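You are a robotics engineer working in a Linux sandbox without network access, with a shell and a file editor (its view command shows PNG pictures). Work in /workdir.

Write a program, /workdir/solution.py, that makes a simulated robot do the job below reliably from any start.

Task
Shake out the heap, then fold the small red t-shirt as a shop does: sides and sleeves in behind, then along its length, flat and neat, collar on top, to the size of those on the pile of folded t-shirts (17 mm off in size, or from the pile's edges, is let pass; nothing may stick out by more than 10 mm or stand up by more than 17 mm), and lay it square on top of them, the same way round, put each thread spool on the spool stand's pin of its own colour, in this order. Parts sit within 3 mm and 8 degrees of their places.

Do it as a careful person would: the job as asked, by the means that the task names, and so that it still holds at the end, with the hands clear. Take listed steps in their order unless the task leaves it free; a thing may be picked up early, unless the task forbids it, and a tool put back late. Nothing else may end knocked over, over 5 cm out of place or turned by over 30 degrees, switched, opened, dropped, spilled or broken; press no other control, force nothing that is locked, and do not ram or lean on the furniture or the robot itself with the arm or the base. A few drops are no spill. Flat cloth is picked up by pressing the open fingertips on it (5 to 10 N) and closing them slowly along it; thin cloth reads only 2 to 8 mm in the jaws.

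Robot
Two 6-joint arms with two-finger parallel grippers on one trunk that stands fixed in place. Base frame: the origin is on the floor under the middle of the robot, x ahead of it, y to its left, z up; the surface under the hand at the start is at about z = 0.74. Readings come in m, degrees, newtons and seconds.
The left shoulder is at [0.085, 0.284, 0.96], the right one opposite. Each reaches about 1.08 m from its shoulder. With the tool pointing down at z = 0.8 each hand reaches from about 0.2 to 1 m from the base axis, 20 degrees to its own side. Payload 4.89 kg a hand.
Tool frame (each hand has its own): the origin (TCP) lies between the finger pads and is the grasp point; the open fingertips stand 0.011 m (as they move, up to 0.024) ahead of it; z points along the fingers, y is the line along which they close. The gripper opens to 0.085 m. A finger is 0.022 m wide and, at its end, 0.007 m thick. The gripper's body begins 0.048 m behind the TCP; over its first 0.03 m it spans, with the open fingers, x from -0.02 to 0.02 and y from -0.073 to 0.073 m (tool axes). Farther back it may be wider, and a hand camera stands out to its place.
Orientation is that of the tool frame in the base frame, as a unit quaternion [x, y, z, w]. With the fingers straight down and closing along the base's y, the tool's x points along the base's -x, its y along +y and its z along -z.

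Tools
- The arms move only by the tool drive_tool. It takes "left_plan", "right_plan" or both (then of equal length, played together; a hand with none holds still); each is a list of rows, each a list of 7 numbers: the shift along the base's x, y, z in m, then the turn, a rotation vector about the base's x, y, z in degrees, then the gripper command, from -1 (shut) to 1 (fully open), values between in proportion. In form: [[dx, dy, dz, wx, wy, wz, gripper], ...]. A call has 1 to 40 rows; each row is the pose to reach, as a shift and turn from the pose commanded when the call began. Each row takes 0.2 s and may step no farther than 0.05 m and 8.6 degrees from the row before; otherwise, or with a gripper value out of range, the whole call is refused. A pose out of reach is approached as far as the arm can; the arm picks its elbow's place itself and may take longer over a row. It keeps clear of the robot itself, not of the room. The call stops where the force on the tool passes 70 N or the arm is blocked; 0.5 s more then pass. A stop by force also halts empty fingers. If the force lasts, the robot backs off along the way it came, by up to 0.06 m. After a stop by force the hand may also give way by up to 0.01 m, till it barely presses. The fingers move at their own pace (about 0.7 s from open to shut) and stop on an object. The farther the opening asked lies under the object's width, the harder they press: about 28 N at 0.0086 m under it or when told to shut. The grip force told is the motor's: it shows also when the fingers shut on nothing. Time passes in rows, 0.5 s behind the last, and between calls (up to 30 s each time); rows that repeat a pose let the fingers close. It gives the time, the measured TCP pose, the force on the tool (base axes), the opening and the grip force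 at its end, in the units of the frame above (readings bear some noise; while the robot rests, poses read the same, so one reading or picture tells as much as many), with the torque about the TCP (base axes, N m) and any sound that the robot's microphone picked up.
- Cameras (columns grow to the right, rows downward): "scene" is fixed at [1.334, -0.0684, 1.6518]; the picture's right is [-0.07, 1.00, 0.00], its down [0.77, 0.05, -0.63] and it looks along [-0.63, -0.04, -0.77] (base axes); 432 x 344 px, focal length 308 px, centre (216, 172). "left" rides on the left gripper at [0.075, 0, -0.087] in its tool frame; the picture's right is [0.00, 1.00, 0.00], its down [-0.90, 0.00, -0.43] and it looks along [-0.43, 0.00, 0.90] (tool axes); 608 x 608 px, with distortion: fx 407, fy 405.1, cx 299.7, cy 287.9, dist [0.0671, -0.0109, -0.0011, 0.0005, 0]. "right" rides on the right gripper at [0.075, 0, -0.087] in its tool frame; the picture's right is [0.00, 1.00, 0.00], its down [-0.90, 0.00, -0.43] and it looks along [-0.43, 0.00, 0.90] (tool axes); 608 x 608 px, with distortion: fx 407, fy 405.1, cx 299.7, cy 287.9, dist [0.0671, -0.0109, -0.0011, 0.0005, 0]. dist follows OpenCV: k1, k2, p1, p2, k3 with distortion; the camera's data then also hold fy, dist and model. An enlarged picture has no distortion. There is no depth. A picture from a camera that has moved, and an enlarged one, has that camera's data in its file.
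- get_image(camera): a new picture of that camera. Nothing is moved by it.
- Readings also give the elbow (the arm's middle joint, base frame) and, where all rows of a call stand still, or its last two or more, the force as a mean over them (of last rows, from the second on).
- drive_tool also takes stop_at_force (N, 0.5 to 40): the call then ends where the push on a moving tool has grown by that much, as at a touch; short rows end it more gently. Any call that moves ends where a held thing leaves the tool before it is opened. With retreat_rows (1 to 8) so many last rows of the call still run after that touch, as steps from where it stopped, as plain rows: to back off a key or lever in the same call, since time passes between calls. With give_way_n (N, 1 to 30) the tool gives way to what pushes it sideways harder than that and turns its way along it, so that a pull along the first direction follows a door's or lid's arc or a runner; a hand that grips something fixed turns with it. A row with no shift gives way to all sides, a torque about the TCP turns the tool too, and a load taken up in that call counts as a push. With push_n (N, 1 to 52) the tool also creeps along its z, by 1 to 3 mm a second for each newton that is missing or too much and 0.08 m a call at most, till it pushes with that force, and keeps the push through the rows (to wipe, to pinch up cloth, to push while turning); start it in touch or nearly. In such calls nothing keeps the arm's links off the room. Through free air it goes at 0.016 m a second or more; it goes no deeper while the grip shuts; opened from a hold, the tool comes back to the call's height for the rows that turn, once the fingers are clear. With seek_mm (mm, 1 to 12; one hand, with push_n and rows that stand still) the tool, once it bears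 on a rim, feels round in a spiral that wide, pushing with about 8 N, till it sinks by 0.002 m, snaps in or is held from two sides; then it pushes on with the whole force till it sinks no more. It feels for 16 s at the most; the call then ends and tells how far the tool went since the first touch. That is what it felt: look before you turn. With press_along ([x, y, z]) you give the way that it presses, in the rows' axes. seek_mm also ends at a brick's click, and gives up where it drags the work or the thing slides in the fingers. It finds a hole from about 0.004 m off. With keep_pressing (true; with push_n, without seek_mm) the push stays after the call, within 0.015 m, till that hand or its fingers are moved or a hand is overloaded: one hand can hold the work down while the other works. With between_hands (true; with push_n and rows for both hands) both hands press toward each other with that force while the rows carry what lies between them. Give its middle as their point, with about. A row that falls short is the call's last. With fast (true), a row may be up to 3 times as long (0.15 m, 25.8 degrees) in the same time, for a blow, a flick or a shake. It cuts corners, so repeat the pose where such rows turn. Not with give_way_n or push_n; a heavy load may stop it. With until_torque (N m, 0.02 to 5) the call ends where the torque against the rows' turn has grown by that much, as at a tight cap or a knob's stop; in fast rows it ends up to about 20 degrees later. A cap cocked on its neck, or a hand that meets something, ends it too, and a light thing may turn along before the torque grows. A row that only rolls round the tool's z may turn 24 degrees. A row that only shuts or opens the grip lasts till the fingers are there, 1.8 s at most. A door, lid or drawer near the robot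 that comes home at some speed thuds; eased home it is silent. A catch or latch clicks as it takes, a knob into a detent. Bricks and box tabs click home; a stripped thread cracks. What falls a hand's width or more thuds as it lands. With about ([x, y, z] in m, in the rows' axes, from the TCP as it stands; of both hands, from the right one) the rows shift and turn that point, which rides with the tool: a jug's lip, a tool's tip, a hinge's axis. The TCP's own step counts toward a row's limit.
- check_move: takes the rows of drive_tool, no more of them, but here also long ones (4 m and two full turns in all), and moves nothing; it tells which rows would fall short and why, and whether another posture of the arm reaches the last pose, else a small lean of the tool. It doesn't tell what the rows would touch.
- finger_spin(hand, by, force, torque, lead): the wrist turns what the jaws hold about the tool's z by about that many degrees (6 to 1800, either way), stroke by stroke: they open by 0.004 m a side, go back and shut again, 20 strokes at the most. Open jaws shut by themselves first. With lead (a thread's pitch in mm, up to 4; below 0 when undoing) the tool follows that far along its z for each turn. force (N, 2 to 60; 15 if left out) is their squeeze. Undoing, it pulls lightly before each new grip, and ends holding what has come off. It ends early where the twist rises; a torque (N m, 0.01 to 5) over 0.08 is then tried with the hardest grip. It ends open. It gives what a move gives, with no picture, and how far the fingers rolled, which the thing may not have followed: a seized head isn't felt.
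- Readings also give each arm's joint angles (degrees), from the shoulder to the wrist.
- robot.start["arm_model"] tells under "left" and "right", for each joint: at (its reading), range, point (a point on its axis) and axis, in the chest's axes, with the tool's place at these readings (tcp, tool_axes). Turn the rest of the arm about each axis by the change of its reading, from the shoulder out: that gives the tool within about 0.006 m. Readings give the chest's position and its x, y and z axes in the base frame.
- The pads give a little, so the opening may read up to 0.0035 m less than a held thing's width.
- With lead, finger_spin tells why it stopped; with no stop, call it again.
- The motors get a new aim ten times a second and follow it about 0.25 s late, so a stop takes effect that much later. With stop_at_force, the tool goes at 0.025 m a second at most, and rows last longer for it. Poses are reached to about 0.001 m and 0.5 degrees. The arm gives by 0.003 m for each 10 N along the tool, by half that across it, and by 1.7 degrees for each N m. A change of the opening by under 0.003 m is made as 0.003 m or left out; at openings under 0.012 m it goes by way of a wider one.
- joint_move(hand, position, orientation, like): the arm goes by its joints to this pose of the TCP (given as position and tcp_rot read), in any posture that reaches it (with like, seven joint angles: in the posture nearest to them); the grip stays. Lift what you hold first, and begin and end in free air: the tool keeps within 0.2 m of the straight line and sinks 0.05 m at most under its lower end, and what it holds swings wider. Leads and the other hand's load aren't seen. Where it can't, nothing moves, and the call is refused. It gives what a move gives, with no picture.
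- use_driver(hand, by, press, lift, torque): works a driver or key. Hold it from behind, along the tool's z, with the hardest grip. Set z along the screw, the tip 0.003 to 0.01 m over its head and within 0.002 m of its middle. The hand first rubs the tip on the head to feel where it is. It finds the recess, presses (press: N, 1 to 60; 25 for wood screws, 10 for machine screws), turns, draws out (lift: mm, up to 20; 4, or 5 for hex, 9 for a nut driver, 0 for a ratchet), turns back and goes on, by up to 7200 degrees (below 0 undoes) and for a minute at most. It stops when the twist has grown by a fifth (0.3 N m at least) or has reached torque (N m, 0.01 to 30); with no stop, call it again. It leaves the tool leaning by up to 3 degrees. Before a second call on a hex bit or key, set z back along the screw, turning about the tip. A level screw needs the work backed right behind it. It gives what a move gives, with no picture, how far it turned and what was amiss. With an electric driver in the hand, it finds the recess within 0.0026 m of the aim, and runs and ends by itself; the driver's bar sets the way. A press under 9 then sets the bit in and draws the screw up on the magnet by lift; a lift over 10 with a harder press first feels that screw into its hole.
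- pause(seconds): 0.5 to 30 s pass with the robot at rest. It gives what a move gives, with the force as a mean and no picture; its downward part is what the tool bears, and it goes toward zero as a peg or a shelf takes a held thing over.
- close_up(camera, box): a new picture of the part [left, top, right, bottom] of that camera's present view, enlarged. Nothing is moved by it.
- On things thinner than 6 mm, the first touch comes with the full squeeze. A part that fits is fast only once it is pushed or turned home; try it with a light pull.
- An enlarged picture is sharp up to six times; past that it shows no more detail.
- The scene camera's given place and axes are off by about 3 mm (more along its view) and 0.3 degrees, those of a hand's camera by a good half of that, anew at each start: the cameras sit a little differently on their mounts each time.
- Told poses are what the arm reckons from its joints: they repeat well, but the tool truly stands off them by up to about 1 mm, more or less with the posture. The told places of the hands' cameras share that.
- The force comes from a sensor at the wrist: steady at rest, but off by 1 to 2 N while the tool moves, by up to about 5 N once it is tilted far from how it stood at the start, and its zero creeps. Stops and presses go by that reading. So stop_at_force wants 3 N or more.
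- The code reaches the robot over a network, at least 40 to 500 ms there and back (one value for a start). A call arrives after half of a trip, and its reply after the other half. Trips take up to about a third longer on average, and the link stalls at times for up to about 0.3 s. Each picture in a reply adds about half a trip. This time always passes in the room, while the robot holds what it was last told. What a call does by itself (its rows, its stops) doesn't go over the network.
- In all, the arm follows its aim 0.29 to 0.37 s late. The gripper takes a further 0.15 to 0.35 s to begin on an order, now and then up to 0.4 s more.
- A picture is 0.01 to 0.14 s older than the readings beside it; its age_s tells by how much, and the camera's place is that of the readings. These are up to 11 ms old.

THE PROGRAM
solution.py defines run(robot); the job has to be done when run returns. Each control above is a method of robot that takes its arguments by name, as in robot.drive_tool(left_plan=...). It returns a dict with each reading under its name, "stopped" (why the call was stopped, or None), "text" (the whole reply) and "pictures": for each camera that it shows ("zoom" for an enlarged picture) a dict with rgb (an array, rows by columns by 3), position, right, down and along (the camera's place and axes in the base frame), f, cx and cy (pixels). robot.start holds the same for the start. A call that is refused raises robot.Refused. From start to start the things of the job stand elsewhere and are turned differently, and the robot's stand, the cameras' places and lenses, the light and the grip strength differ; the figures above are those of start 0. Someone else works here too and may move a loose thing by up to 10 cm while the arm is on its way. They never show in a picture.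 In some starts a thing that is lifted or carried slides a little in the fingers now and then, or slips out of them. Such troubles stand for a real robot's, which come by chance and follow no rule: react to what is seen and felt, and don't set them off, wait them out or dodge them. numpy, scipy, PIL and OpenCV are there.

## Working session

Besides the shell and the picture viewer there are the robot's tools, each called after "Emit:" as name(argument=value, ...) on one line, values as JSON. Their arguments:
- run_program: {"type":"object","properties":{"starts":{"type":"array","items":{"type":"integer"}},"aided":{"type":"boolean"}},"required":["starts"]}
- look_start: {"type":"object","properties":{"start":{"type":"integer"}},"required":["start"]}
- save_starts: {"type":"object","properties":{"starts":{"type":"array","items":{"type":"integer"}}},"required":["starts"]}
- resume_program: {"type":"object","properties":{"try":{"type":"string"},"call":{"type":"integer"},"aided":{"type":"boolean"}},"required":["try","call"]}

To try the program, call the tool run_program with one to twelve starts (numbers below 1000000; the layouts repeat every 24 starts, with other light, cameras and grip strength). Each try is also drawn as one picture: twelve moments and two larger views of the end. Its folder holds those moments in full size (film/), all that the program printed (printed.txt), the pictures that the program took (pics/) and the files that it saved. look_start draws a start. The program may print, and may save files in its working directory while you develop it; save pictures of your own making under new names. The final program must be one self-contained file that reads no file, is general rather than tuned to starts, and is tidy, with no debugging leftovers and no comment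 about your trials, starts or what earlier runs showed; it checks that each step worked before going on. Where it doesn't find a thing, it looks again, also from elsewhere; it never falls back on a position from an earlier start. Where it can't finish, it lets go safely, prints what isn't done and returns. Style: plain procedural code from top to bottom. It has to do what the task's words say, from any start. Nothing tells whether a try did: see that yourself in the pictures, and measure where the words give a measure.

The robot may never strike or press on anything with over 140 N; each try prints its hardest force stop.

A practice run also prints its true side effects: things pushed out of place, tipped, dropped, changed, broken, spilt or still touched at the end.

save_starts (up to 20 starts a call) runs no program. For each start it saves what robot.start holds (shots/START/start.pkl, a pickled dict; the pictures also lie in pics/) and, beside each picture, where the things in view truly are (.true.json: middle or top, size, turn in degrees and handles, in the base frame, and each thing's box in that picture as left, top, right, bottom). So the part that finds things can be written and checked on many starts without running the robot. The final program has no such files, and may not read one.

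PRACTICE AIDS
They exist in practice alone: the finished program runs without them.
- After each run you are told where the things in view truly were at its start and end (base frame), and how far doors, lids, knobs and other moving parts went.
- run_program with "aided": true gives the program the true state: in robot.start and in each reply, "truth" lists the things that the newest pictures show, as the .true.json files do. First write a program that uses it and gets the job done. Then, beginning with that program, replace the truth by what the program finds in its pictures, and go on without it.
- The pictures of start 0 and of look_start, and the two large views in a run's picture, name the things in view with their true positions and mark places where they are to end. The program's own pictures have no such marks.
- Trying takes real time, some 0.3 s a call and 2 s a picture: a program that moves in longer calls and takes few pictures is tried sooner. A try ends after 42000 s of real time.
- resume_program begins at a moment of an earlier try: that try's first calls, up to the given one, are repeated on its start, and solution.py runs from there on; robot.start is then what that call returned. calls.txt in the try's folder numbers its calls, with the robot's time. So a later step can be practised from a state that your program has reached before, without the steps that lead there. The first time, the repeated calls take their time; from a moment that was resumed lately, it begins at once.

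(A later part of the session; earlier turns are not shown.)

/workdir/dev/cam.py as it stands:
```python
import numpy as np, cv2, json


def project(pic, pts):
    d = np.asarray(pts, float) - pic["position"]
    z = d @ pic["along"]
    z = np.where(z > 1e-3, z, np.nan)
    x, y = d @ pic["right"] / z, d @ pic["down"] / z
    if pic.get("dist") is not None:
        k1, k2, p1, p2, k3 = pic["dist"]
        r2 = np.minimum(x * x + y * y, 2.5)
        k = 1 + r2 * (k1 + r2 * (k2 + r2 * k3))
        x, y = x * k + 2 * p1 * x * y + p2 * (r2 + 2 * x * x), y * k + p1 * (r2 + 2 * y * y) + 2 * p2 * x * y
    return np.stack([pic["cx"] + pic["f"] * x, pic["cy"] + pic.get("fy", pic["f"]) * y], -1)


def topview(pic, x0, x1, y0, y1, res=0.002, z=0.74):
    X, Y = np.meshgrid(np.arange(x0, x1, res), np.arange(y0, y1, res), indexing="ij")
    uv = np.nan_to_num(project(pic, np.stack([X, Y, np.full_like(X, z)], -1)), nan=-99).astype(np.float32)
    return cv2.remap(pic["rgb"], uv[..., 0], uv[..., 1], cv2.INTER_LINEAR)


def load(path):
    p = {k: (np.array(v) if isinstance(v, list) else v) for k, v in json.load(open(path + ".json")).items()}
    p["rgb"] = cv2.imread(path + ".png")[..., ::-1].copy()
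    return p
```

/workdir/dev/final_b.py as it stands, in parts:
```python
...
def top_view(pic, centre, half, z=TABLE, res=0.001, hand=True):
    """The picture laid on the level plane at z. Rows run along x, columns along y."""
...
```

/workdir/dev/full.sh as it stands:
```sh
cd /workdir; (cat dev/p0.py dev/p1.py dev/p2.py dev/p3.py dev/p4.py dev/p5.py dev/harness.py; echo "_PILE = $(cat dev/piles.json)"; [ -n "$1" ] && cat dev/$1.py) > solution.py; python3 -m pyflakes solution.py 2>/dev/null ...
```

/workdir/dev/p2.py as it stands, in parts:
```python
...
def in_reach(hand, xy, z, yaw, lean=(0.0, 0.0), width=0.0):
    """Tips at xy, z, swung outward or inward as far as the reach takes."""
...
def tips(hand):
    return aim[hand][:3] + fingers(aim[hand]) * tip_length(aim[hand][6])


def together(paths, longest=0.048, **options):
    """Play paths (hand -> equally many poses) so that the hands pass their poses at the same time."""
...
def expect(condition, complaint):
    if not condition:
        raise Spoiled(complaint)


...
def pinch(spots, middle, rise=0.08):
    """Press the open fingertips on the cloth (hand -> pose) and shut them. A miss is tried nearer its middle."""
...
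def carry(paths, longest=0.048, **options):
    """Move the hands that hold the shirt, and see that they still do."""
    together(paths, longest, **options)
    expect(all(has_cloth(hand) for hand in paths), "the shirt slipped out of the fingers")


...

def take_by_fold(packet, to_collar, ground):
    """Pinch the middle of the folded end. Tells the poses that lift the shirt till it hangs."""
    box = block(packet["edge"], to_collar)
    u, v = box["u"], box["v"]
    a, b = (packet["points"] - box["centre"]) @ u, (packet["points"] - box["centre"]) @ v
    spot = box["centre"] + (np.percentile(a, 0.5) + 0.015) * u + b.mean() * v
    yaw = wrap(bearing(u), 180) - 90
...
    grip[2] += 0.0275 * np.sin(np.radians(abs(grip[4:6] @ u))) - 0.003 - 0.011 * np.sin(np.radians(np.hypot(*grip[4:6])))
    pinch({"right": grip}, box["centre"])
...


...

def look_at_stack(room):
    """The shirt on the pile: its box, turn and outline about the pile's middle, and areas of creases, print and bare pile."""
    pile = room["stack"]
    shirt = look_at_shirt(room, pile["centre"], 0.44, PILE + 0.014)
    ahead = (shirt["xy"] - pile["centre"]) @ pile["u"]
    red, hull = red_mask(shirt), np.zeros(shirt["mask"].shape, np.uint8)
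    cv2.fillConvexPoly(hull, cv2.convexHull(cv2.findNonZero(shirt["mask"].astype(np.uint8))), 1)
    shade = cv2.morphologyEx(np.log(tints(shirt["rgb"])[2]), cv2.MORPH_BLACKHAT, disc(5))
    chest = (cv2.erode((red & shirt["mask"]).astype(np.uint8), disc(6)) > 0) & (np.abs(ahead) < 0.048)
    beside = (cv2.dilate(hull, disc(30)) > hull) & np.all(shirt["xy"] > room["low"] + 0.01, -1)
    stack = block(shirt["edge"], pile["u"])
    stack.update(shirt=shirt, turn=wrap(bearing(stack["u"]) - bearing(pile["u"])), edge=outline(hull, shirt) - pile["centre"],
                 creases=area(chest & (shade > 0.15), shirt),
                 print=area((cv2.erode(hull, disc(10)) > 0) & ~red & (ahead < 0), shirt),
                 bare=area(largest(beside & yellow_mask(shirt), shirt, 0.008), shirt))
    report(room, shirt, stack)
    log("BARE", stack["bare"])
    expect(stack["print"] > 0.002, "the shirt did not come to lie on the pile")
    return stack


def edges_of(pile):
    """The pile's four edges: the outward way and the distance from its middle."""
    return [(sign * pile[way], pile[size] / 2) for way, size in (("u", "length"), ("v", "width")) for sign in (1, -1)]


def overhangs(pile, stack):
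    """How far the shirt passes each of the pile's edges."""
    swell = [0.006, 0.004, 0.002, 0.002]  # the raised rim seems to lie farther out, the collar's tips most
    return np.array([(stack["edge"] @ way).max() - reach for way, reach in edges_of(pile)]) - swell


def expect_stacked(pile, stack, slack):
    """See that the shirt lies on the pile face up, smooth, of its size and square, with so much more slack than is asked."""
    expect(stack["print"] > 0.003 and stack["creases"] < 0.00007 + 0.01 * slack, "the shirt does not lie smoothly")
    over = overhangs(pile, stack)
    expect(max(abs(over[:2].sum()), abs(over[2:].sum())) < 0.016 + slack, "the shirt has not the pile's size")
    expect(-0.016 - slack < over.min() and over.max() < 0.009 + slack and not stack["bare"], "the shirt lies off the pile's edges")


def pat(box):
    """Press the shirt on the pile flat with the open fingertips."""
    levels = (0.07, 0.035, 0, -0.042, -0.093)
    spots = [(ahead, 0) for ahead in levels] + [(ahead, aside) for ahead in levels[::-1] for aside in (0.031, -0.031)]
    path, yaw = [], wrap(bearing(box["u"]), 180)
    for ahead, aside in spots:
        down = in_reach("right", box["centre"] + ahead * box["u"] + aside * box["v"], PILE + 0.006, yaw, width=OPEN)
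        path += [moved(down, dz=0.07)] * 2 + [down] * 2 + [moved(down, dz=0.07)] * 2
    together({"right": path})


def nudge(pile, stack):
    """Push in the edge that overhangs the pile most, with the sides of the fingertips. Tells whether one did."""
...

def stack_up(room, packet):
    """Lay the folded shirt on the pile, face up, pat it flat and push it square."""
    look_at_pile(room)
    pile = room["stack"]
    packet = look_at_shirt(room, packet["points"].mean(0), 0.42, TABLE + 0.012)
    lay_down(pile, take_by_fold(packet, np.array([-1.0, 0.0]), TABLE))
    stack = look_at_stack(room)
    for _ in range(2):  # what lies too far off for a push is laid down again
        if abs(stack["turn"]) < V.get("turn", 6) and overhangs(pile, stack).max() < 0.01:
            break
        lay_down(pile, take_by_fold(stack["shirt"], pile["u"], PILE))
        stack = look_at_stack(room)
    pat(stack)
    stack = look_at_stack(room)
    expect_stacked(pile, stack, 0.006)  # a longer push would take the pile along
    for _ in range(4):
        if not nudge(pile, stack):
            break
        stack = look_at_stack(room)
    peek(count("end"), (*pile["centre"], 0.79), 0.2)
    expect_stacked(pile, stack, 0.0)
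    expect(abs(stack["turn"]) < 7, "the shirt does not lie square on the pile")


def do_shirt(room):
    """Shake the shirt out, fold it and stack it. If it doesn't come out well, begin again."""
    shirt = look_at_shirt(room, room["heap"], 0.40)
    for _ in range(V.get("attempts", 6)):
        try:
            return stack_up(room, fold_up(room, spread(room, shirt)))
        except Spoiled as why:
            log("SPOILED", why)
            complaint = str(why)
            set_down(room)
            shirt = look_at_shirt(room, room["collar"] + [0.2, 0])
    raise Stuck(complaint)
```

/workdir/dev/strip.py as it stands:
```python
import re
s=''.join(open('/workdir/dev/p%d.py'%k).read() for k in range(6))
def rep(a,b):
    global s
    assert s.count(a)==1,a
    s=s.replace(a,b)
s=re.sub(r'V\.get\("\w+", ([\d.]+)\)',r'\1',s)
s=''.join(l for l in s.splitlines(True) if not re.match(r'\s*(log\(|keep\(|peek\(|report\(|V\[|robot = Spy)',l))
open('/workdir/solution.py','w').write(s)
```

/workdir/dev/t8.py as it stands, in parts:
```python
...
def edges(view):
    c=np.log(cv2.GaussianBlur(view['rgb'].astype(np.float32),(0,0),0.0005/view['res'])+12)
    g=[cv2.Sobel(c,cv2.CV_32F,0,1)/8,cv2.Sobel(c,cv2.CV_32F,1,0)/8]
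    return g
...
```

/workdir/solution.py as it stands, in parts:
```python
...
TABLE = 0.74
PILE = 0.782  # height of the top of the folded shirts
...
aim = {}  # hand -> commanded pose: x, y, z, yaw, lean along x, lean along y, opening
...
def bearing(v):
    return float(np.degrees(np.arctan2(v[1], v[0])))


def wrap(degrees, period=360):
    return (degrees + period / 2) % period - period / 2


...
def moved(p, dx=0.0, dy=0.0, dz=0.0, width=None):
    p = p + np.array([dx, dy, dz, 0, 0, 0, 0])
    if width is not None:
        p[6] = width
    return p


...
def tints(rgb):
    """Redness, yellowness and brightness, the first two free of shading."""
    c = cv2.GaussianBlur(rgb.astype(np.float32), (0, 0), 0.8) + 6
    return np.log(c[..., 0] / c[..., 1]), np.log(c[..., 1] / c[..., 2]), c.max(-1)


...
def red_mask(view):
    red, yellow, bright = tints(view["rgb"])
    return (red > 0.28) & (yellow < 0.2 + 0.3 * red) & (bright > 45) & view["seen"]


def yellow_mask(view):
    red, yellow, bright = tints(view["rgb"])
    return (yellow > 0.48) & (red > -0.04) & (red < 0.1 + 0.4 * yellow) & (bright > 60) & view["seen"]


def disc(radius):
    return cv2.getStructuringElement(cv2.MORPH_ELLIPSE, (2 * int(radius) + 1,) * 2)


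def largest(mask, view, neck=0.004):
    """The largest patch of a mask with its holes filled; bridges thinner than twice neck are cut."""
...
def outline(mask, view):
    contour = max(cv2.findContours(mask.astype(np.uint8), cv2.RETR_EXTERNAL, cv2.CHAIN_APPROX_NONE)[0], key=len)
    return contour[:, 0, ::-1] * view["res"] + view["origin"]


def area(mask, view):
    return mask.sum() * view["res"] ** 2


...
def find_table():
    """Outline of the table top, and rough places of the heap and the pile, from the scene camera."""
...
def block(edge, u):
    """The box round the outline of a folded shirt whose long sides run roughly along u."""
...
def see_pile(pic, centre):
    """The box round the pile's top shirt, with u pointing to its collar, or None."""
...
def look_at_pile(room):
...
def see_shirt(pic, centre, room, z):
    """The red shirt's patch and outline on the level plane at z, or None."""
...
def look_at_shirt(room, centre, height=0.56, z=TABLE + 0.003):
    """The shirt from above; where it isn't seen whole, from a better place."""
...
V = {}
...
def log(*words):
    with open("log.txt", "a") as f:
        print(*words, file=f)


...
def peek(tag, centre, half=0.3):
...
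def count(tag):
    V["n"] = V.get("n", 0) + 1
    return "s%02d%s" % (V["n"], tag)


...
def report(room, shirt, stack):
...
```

```bash
cd /workdir && python3 - <<'P'
s=open('dev/p2.py').read()
i=s.index('def take_by_fold'); j=s.index('def pat(box)')
s=s[:i]+'''def look_at_stack(room):
    """The shirt on the pile: its box, its outline about the pile's middle, and what shows of print, creases and pile."""
    pile = room["stack"]
    shirt = look_at_shirt(room, pile["centre"], 0.44, PILE + 0.014)
    stack = block(shirt["edge"], pile["u"])
    ahead, aside = ((shirt["xy"] - stack["centre"]) @ stack[way] for way in ("u", "v"))
    red, hull = red_mask(shirt), np.zeros(shirt["mask"].shape, np.uint8)
    cv2.fillConvexPoly(hull, cv2.convexHull(cv2.findNonZero(shirt["mask"].astype(np.uint8))), 1)
    shade = cv2.morphologyEx(np.log(tints(shirt["rgb"])[2]), cv2.MORPH_BLACKHAT, disc(5))
    creases = (cv2.erode((red & shirt["mask"]).astype(np.uint8), disc(6)) > 0) & (np.abs(ahead) < 0.048) & (shade > 0.15)
    printed = (cv2.erode(hull, disc(10)) > 0) & ~red & (ahead < 0)
    beside = (cv2.dilate(hull, disc(30)) > hull) & np.all(shirt["xy"] > room["low"] + 0.01, -1)
    stack.update(shirt=shirt, edge=outline(hull, shirt) - pile["centre"], turn=wrap(bearing(stack["u"]) - bearing(pile["u"])),
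                 print=area(printed, shirt), chest=stack["length"] / 2 - ahead[printed & (np.abs(aside) < 0.01)].max(initial=-1),
                 creases=area(creases, shirt), bare=largest(beside & yellow_mask(shirt), shirt, 0.009).any())
    report(room, shirt, stack)
    log("BARE", stack["bare"], stack["chest"])
    return stack


def edges_of(pile):
    """The pile's four edges: the outward way and the distance from its middle."""
    return [(sign * pile[way], pile[size] / 2) for way, size in (("u", "length"), ("v", "width")) for sign in (1, -1)]


def overhangs(pile, stack):
    """How far the shirt passes each of the pile's edges."""
    swell = [0.006, 0.004, 0.002, 0.002]  # the raised rim seems to lie farther out, the collar's tips most
    return np.array([(stack["edge"] @ way).max() - reach for way, reach in edges_of(pile)]) - swell


def expect_stacked(pile, stack, slack):
    """See that the shirt lies on the pile face up, smooth and of its size, with so much more slack than is asked."""
    over = overhangs(pile, stack)
    expect(stack["print"] > 0.003 and stack["creases"] < 0.00007 + 0.01 * slack, "the shirt does not lie smoothly")
    expect(stack["chest"] < 0.171 + slack, "the hem sticks out beyond the collar")
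    expect(max(abs(over[:2].sum()), abs(over[2:].sum())) < 0.016 + slack, "the shirt has not the pile's size")
    expect(-0.016 - slack < over.min() and over.max() < 0.009 + slack, "the shirt lies off the pile's edges")


def take_by_fold(packet, to_collar, ground):
    """Pinch the middle of the folded end. Tells the poses that lift the shirt till it hangs."""
    box = block(packet["edge"], to_collar)
    u, v = box["u"], box["v"]
    a, b = (packet["points"] - box["centre"]) @ u, (packet["points"] - box["centre"]) @ v
    spot = box["centre"] + (np.percentile(a, 0.5) + 0.015) * u + b.mean() * v
    yaw = wrap(bearing(u), 180) - 90
    grip = in_reach("right", spot, ground + 0.006, yaw, 22 * u, 0.055)
    grip[2] += 0.0275 * np.sin(np.radians(abs(grip[4:6] @ u))) - 0.003 - 0.011 * np.sin(np.radians(np.hypot(*grip[4:6])))
    pinch({"right": grip}, box["centre"])
    return [in_reach("right", spot + 0.05 * u, ground + 0.12, yaw, 15 * u), in_reach("right", spot + 0.12 * u, PILE + 0.26, yaw)]


def lay_down(room, lift):
    """Carry the shirt over the pile and lower it, its collar first, drawing it along the pile. Tells how it lies."""
    pile, u = room["stack"], room["stack"]["u"]
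    way = [(0.27, 0.26, 0), (0.27, 0.215, 6), (0.22, 0.195, 12), (0.17, 0.16, 18), (0.125, 0.12, 23), (0.08, 0.075, 29),
           (0.04, 0.04, 35), (0.015, 0.022, 35), (0, 0.016, 35)]
    path = [in_reach("right", pile["centre"] + (ahead - 0.092) * u + 0.018 * ahead * pile["v"], PILE + height,
                     wrap(bearing(u), 180) - 90, lean * u) for ahead, height, lean in way]
    carry({"right": lift + [path[0]] * 4})  # it stops swinging meanwhile
    peek(count("hanging"), (*tips("right")[:2], 0.92), 0.2)
    carry({"right": path[1:]})
    p = aim["right"]
    together({"right": [moved(p, width=0.03), moved(p, *-0.035 * u, 0.006, 0.03), moved(p, *-0.05 * u, 0.08, 0.03)]})
    stack = look_at_stack(room)
    expect_stacked(pile, stack, 0.025)
    return stack


'''+s[j:]
i=s.index('def stack_up'); j=s.index('def do_shirt')
s=s[:i]+'''def stack_up(room, packet):
    """Lay the folded shirt on the pile, face up, pat it flat and push it square."""
    look_at_pile(room)
    pile = room["stack"]
    packet = look_at_shirt(room, packet["points"].mean(0), 0.42, TABLE + 0.012)
    stack = lay_down(room, take_by_fold(packet, np.array([-1.0, 0.0]), TABLE))
    if abs(stack["turn"]) > V.get("turn", 6) or overhangs(pile, stack).max() > 0.01:  # too far off for a push
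        stack = lay_down(room, take_by_fold(stack["shirt"], pile["u"], PILE))
    pat(stack)
    stack = look_at_stack(room)
    expect_stacked(pile, stack, 0.006)  # a longer push would take the pile along
    for _ in range(4):
        if not nudge(pile, stack):
            break
        stack = look_at_stack(room)
    peek(count("end"), (*pile["centre"], 0.79), 0.2)
    expect_stacked(pile, stack, 0.0)
    expect(abs(stack["turn"]) < 7 and not stack["bare"], "the shirt does not lie square on the pile")


'''+s[j:]
open('dev/p2.py','w').write(s)
P
sh dev/full.sh quick && python3 dev/fake2.py 9 2>&1 | tail -3; python3 dev/strip.py; python3 -m pyflakes solution.py; awk 'length>130' solution.py | wc -l
cat > dev/t35.py <<'P'
import sys,glob; sys.path[:0]=['/workdir/dev','/workdir']; sys.dont_write_bytecode=True
import numpy as np, cv2, solution as S
from cam import load
for run in sys.argv[1:]:
  for d in sorted(glob.glob('/workdir/runs/%s_*'%run)):
    fs=[f[:-4] for f in sorted(glob.glob(d+'/pics/*_right.png'))]
    fs=[f for f in fs if load(f)['position'][2]<1.19]
    sc=load(sorted(glob.glob(d+'/pics/*_scene.png'))[1][:-4]); S.picture=lambda c:sc
    room=S.find_table()
    last=load(fs[-1]); c=room['pile']; room['near']=room['low'][0]-0.01
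    looks=[]
    for f in fs[::-1]:
        p=load(f)
        if np.linalg.norm(p['position']-last['position'])<0.05:
            pile=S.see_pile(p,c)
            if pile and pile['whole']: break
            looks.append(p)
    out=[]; room['stack']=pile
    for p in looks[::-1]:
        sh=S.see_shirt(p,pile['centre'],room,S.PILE+0.014); S.look_at_shirt=lambda *a:sh
        st=S.look_at_stack(room); r='X'
        for k,sl in (('L',0.025),('m',0.006),('',0)):
            try: S.expect_stacked(pile,st,sl); r=k
            except S.Spoiled: pass
        out.append('%d%s%s%s'%(st['chest']*1e3,r,'B'*int(st['bare']),'R'*int(abs(st['turn'])>6 or S.overhangs(pile,st).max()>0.01)))
    print(d[-3:]+':',' '.join(out),end='; ')
  print()
P
python3 dev/t35.py 026 028 029
```

```text
Not done: the red shirt folded on the pile, the spools on their pins (the shirt lies off the pile's edges).
9 ok 172.7 ["SPOILED the shirt lies off the pile's ed"]
0
112: 159 163; 113: 157 158 155 153; 114: 157 158; 115: 162 161 155; 116: 160mR 160mR 160; 117: 156 160; 118: 159 162 162; 119: 150mR 159mR 159BR 158BR; 120: 153 155; 121: 158 160 159; 122: 160 162; 123: 175m 174m; 
101: 158 160; 102: 155 156; 103: 156 159; 104: 150 151; 105: 161 162; 106: 157 157; 107: 153 155; 108: 156 161; 110: 163mR 164mR 163 163 163 163; 111: 161 164; 
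python3.13: No module named pyflakes
Traceback (most recent call last):
  File "/workdir/dev/t35.py", line 10, in <module>
    last=load(fs[-1]); c=room['pile']; room['near']=room['low'][0]-0.01
                         ~~~~^^^^^^^^
TypeError: 'NoneType' object is not subscriptable
```

```bash
cd /workdir && cat dev/fake2.py | head -40; sed -i "s/_scene.png'))\[1\]/_scene.png'))[-1]/" dev/t35.py && python3 - <<'P'
s=open('/workdir/dev/t35.py').read()
s=s.replace("        out.append(","        if st['bare']: im=S.top_view(p,pile['centre'],0.17,S.PILE+0.014)['rgb']; cv2.imwrite('/workdir/view/bare_%s_%s.png'%(run,d[-3:]),im[...,::-1])\n        out.append(")
open('/workdir/dev/t35.py','w').write(s)
P
python3 dev/t35.py 026 028 029 | tail -2; ls view/bare*; python3 -c "
import cv2,glob,numpy as np
cv2.imwrite('view/m.png',np.hstack([cv2.imread(f) for f in sorted(glob.glob('view/bare_*'))]))"
```

```text
"""Dry run with the shirt's shape chosen by the step that looks at it."""
import sys,os,inspect,traceback,numpy as np,cv2
sys.path.insert(0,'/workdir/dev'); from fake import Fake
from cam import project
src=open('/workdir/solution.py').read(); os.makedirs('/tmp/fake',exist_ok=True); os.chdir('/tmp/fake')
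for n in map(int,sys.argv[1:]):
    g={}; exec(compile(src,'/workdir/solution.py','exec'),g); f=Fake(n); f.pile=g['_PILE'][str(n)]
    if os.path.exists('log.txt'): os.remove('log.txt')
    R={}
    def stub():
        b=[x for x in f.truth if 'board' in x['name']][0]['centre']; lo,hi=g['_COR'][n]; px,py,pa=f.pile
        room=g['find_table'](); room.update(near=b[0]-0.225,right=lo,left=hi,rest={'left':g['pose']((0.45,0.4),1.05),'right':g['pose']((0.45,min(py,-.35)),1.1)},pile=np.array([px,py]),collar=np.array([max(b[0]-0.188-0.01*(b[0]>0.73),0.345),min((lo+hi)/2,hi-0.25)]))
        room['stack']=dict(centre=room['pile'],u=g['along'](pa),v=g['along'](pa+90),length=0.218,width=0.18); R.update(room); return room
    g['survey']=stub; g['look_at_pile']=lambda room:None; g['put_spools']=lambda room:None
    old=f.get_image; S={'stack':0}
    def gi(camera):
        out=old(camera)
        if camera=='scene': return out
        st=inspect.stack(); names=[x.function for x in st]; who=names[names.index('look_at_shirt')+1]; fr=st[names.index('look_at_shirt')+1].frame
        p=out['pictures'][camera]; im=np.zeros((608,608,3),np.uint8)+np.array([150,170,150],np.uint8); c=R['collar']; z=0.743; pr=None
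        H=np.array([[0.015,0],[0,0.05],[0.045,0.15],[0.105,0.245],[0.185,0.2],[0.18,0.162],[0.44,0.162]]); full=np.vstack([H,H[::-1]*[1,-1]])
        rect=lambda a,b,w:np.array([[a,-w],[a,w],[b,w],[b,-w]])
        pile=R['stack']; A=np.array([pile['u'],pile['v']])
        if who=='do_shirt' and not S['stack']: P=np.array([x for x in f.truth if 'red t-' in x['name']][0]['corners'])[:,:2]
        elif who=='drag_out': P=np.array([[0,0.02],[0.08,-0.02],[0.14,-0.24],[0,-0.2]])+[min(R['near']+0.4,0.85),c[1]+0.1]
        elif who=='shake_out': P=rect(0,0.33,0.16)+c
        elif who in('lay_flat','free_sleeves'): P=full+c
        elif who=='draw_left' or (who=='fold_side' and fr.f_locals['own']=='left'): P=np.c_[full[:,0],np.minimum(full[:,1],0.09)]+c+[0,0.12*(who=='draw_left')]
        elif who=='fold_side' : P=np.array([[0,-.09],[0,.09],[.445,.072],[.445,-.072]])+c+[0,.12]
        elif who=='take_off_pile' and 'spot' in fr.f_locals: P=rect(0,0.42,0.1)+c
        elif who in('fold_length','stack_up'): P=rect(0,0.225,0.09)+c+[0,.12]
        else:
            S['stack']+=who=='look_at_stack'; off=np.array([0,0.04 if S['stack']<3 else [0.012,-0.011,0][S['stack']%3]]); z=0.796
            P=(rect(-.112,.112,.09)+off)@A+pile['centre']; pr=(rect(-.1,-.04,.055)+off)@A+pile['centre']
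        cv2.fillPoly(im,[project(p,np.c_[P,np.full(len(P),z)]).astype(np.int32)],(190,80,70))
        if pr is not None: cv2.fillPoly(im,[project(p,np.c_[pr,np.full(4,z)]).astype(np.int32)],(230,230,220))
        p['rgb']=im; return out
    f.get_image=gi
    from clear import clearance
    CL={}; _play=g['play']
101: 158 160; 102: 155 156; 103: 156 159; 104: 150 151; 105: 161 162; 106: 157 157; 107: 153 155; 108: 156 161; 110: 163mR 164mR 163 163 163 163; 111: 161 164; t76: 156 160 160; t85: 156 157 153; 
104: 163 184LR 194X 186X; 110: 165LR 192LR 190LR 187LR; 111: 152 156 156 159 153 154; 113: 158 166 176L 168mR 168 165m; 116: 163XR 126XBR 202XBR 1132XBR; 119: 153L 157 170 166; 121: 166mR 172m 178L 172m; 123: 161 162 170 166; 
view/bare_026_119.png
view/bare_029_116.png
```

View /workdir/view/m.png

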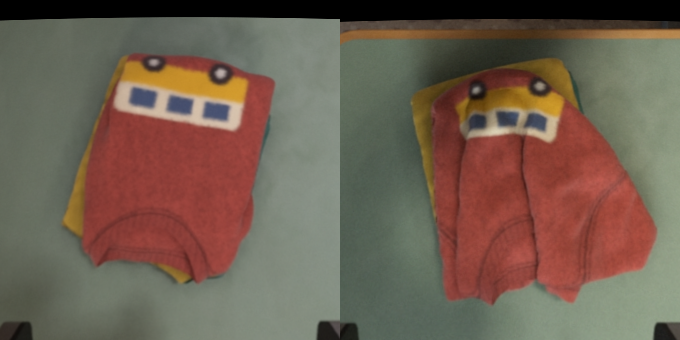

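```bash
cd /workdir && python3 - <<'P'
s=open('dev/p2.py').read()
a='or overhangs(pile, stack).max() > 0.01:'
assert s.count(a)==1
s=s.replace(a,'or any(overhangs(pile, stack) > [0.013, 0.013, 0.01, 0.01]):')
open('dev/p2.py','w').write(s)
P
sh dev/full.sh && python3 dev/fake2.py 9 2>&1 | tail -3; python3 dev/strip.py; python3 -c "import ast;ast.parse(open('solution.py').read())"; cp solution.py dev/final_c.py; md5sum solution.py; grep -nE "V\.|V\[|log\(\"|peek|truth|keep\(" solution.py; diff dev/final_b.py solution.py | grep -c '^[<>]'; awk 'length>128' solution.py
```

```text
Done.
9 ok 399.8 ["SPOILED the shirt lies off the pile's ed"]
74b0eca606e86dad7d8c733b9c1ee648  solution.py
106
                 print=area(printed, shirt), chest=stack["length"] / 2 - ahead[printed & (np.abs(aside) < 0.01)].max(initial=-1),
    return [in_reach("right", spot + 0.05 * u, ground + 0.12, yaw, 15 * u), in_reach("right", spot + 0.12 * u, PILE + 0.26, yaw)]
    grip, down = tips_at(place - 0.006 * ahead, TABLE + 0.0025, yaw, -50 * ahead), tips_at(place, TABLE + 0.001, yaw, 40 * ahead)
```

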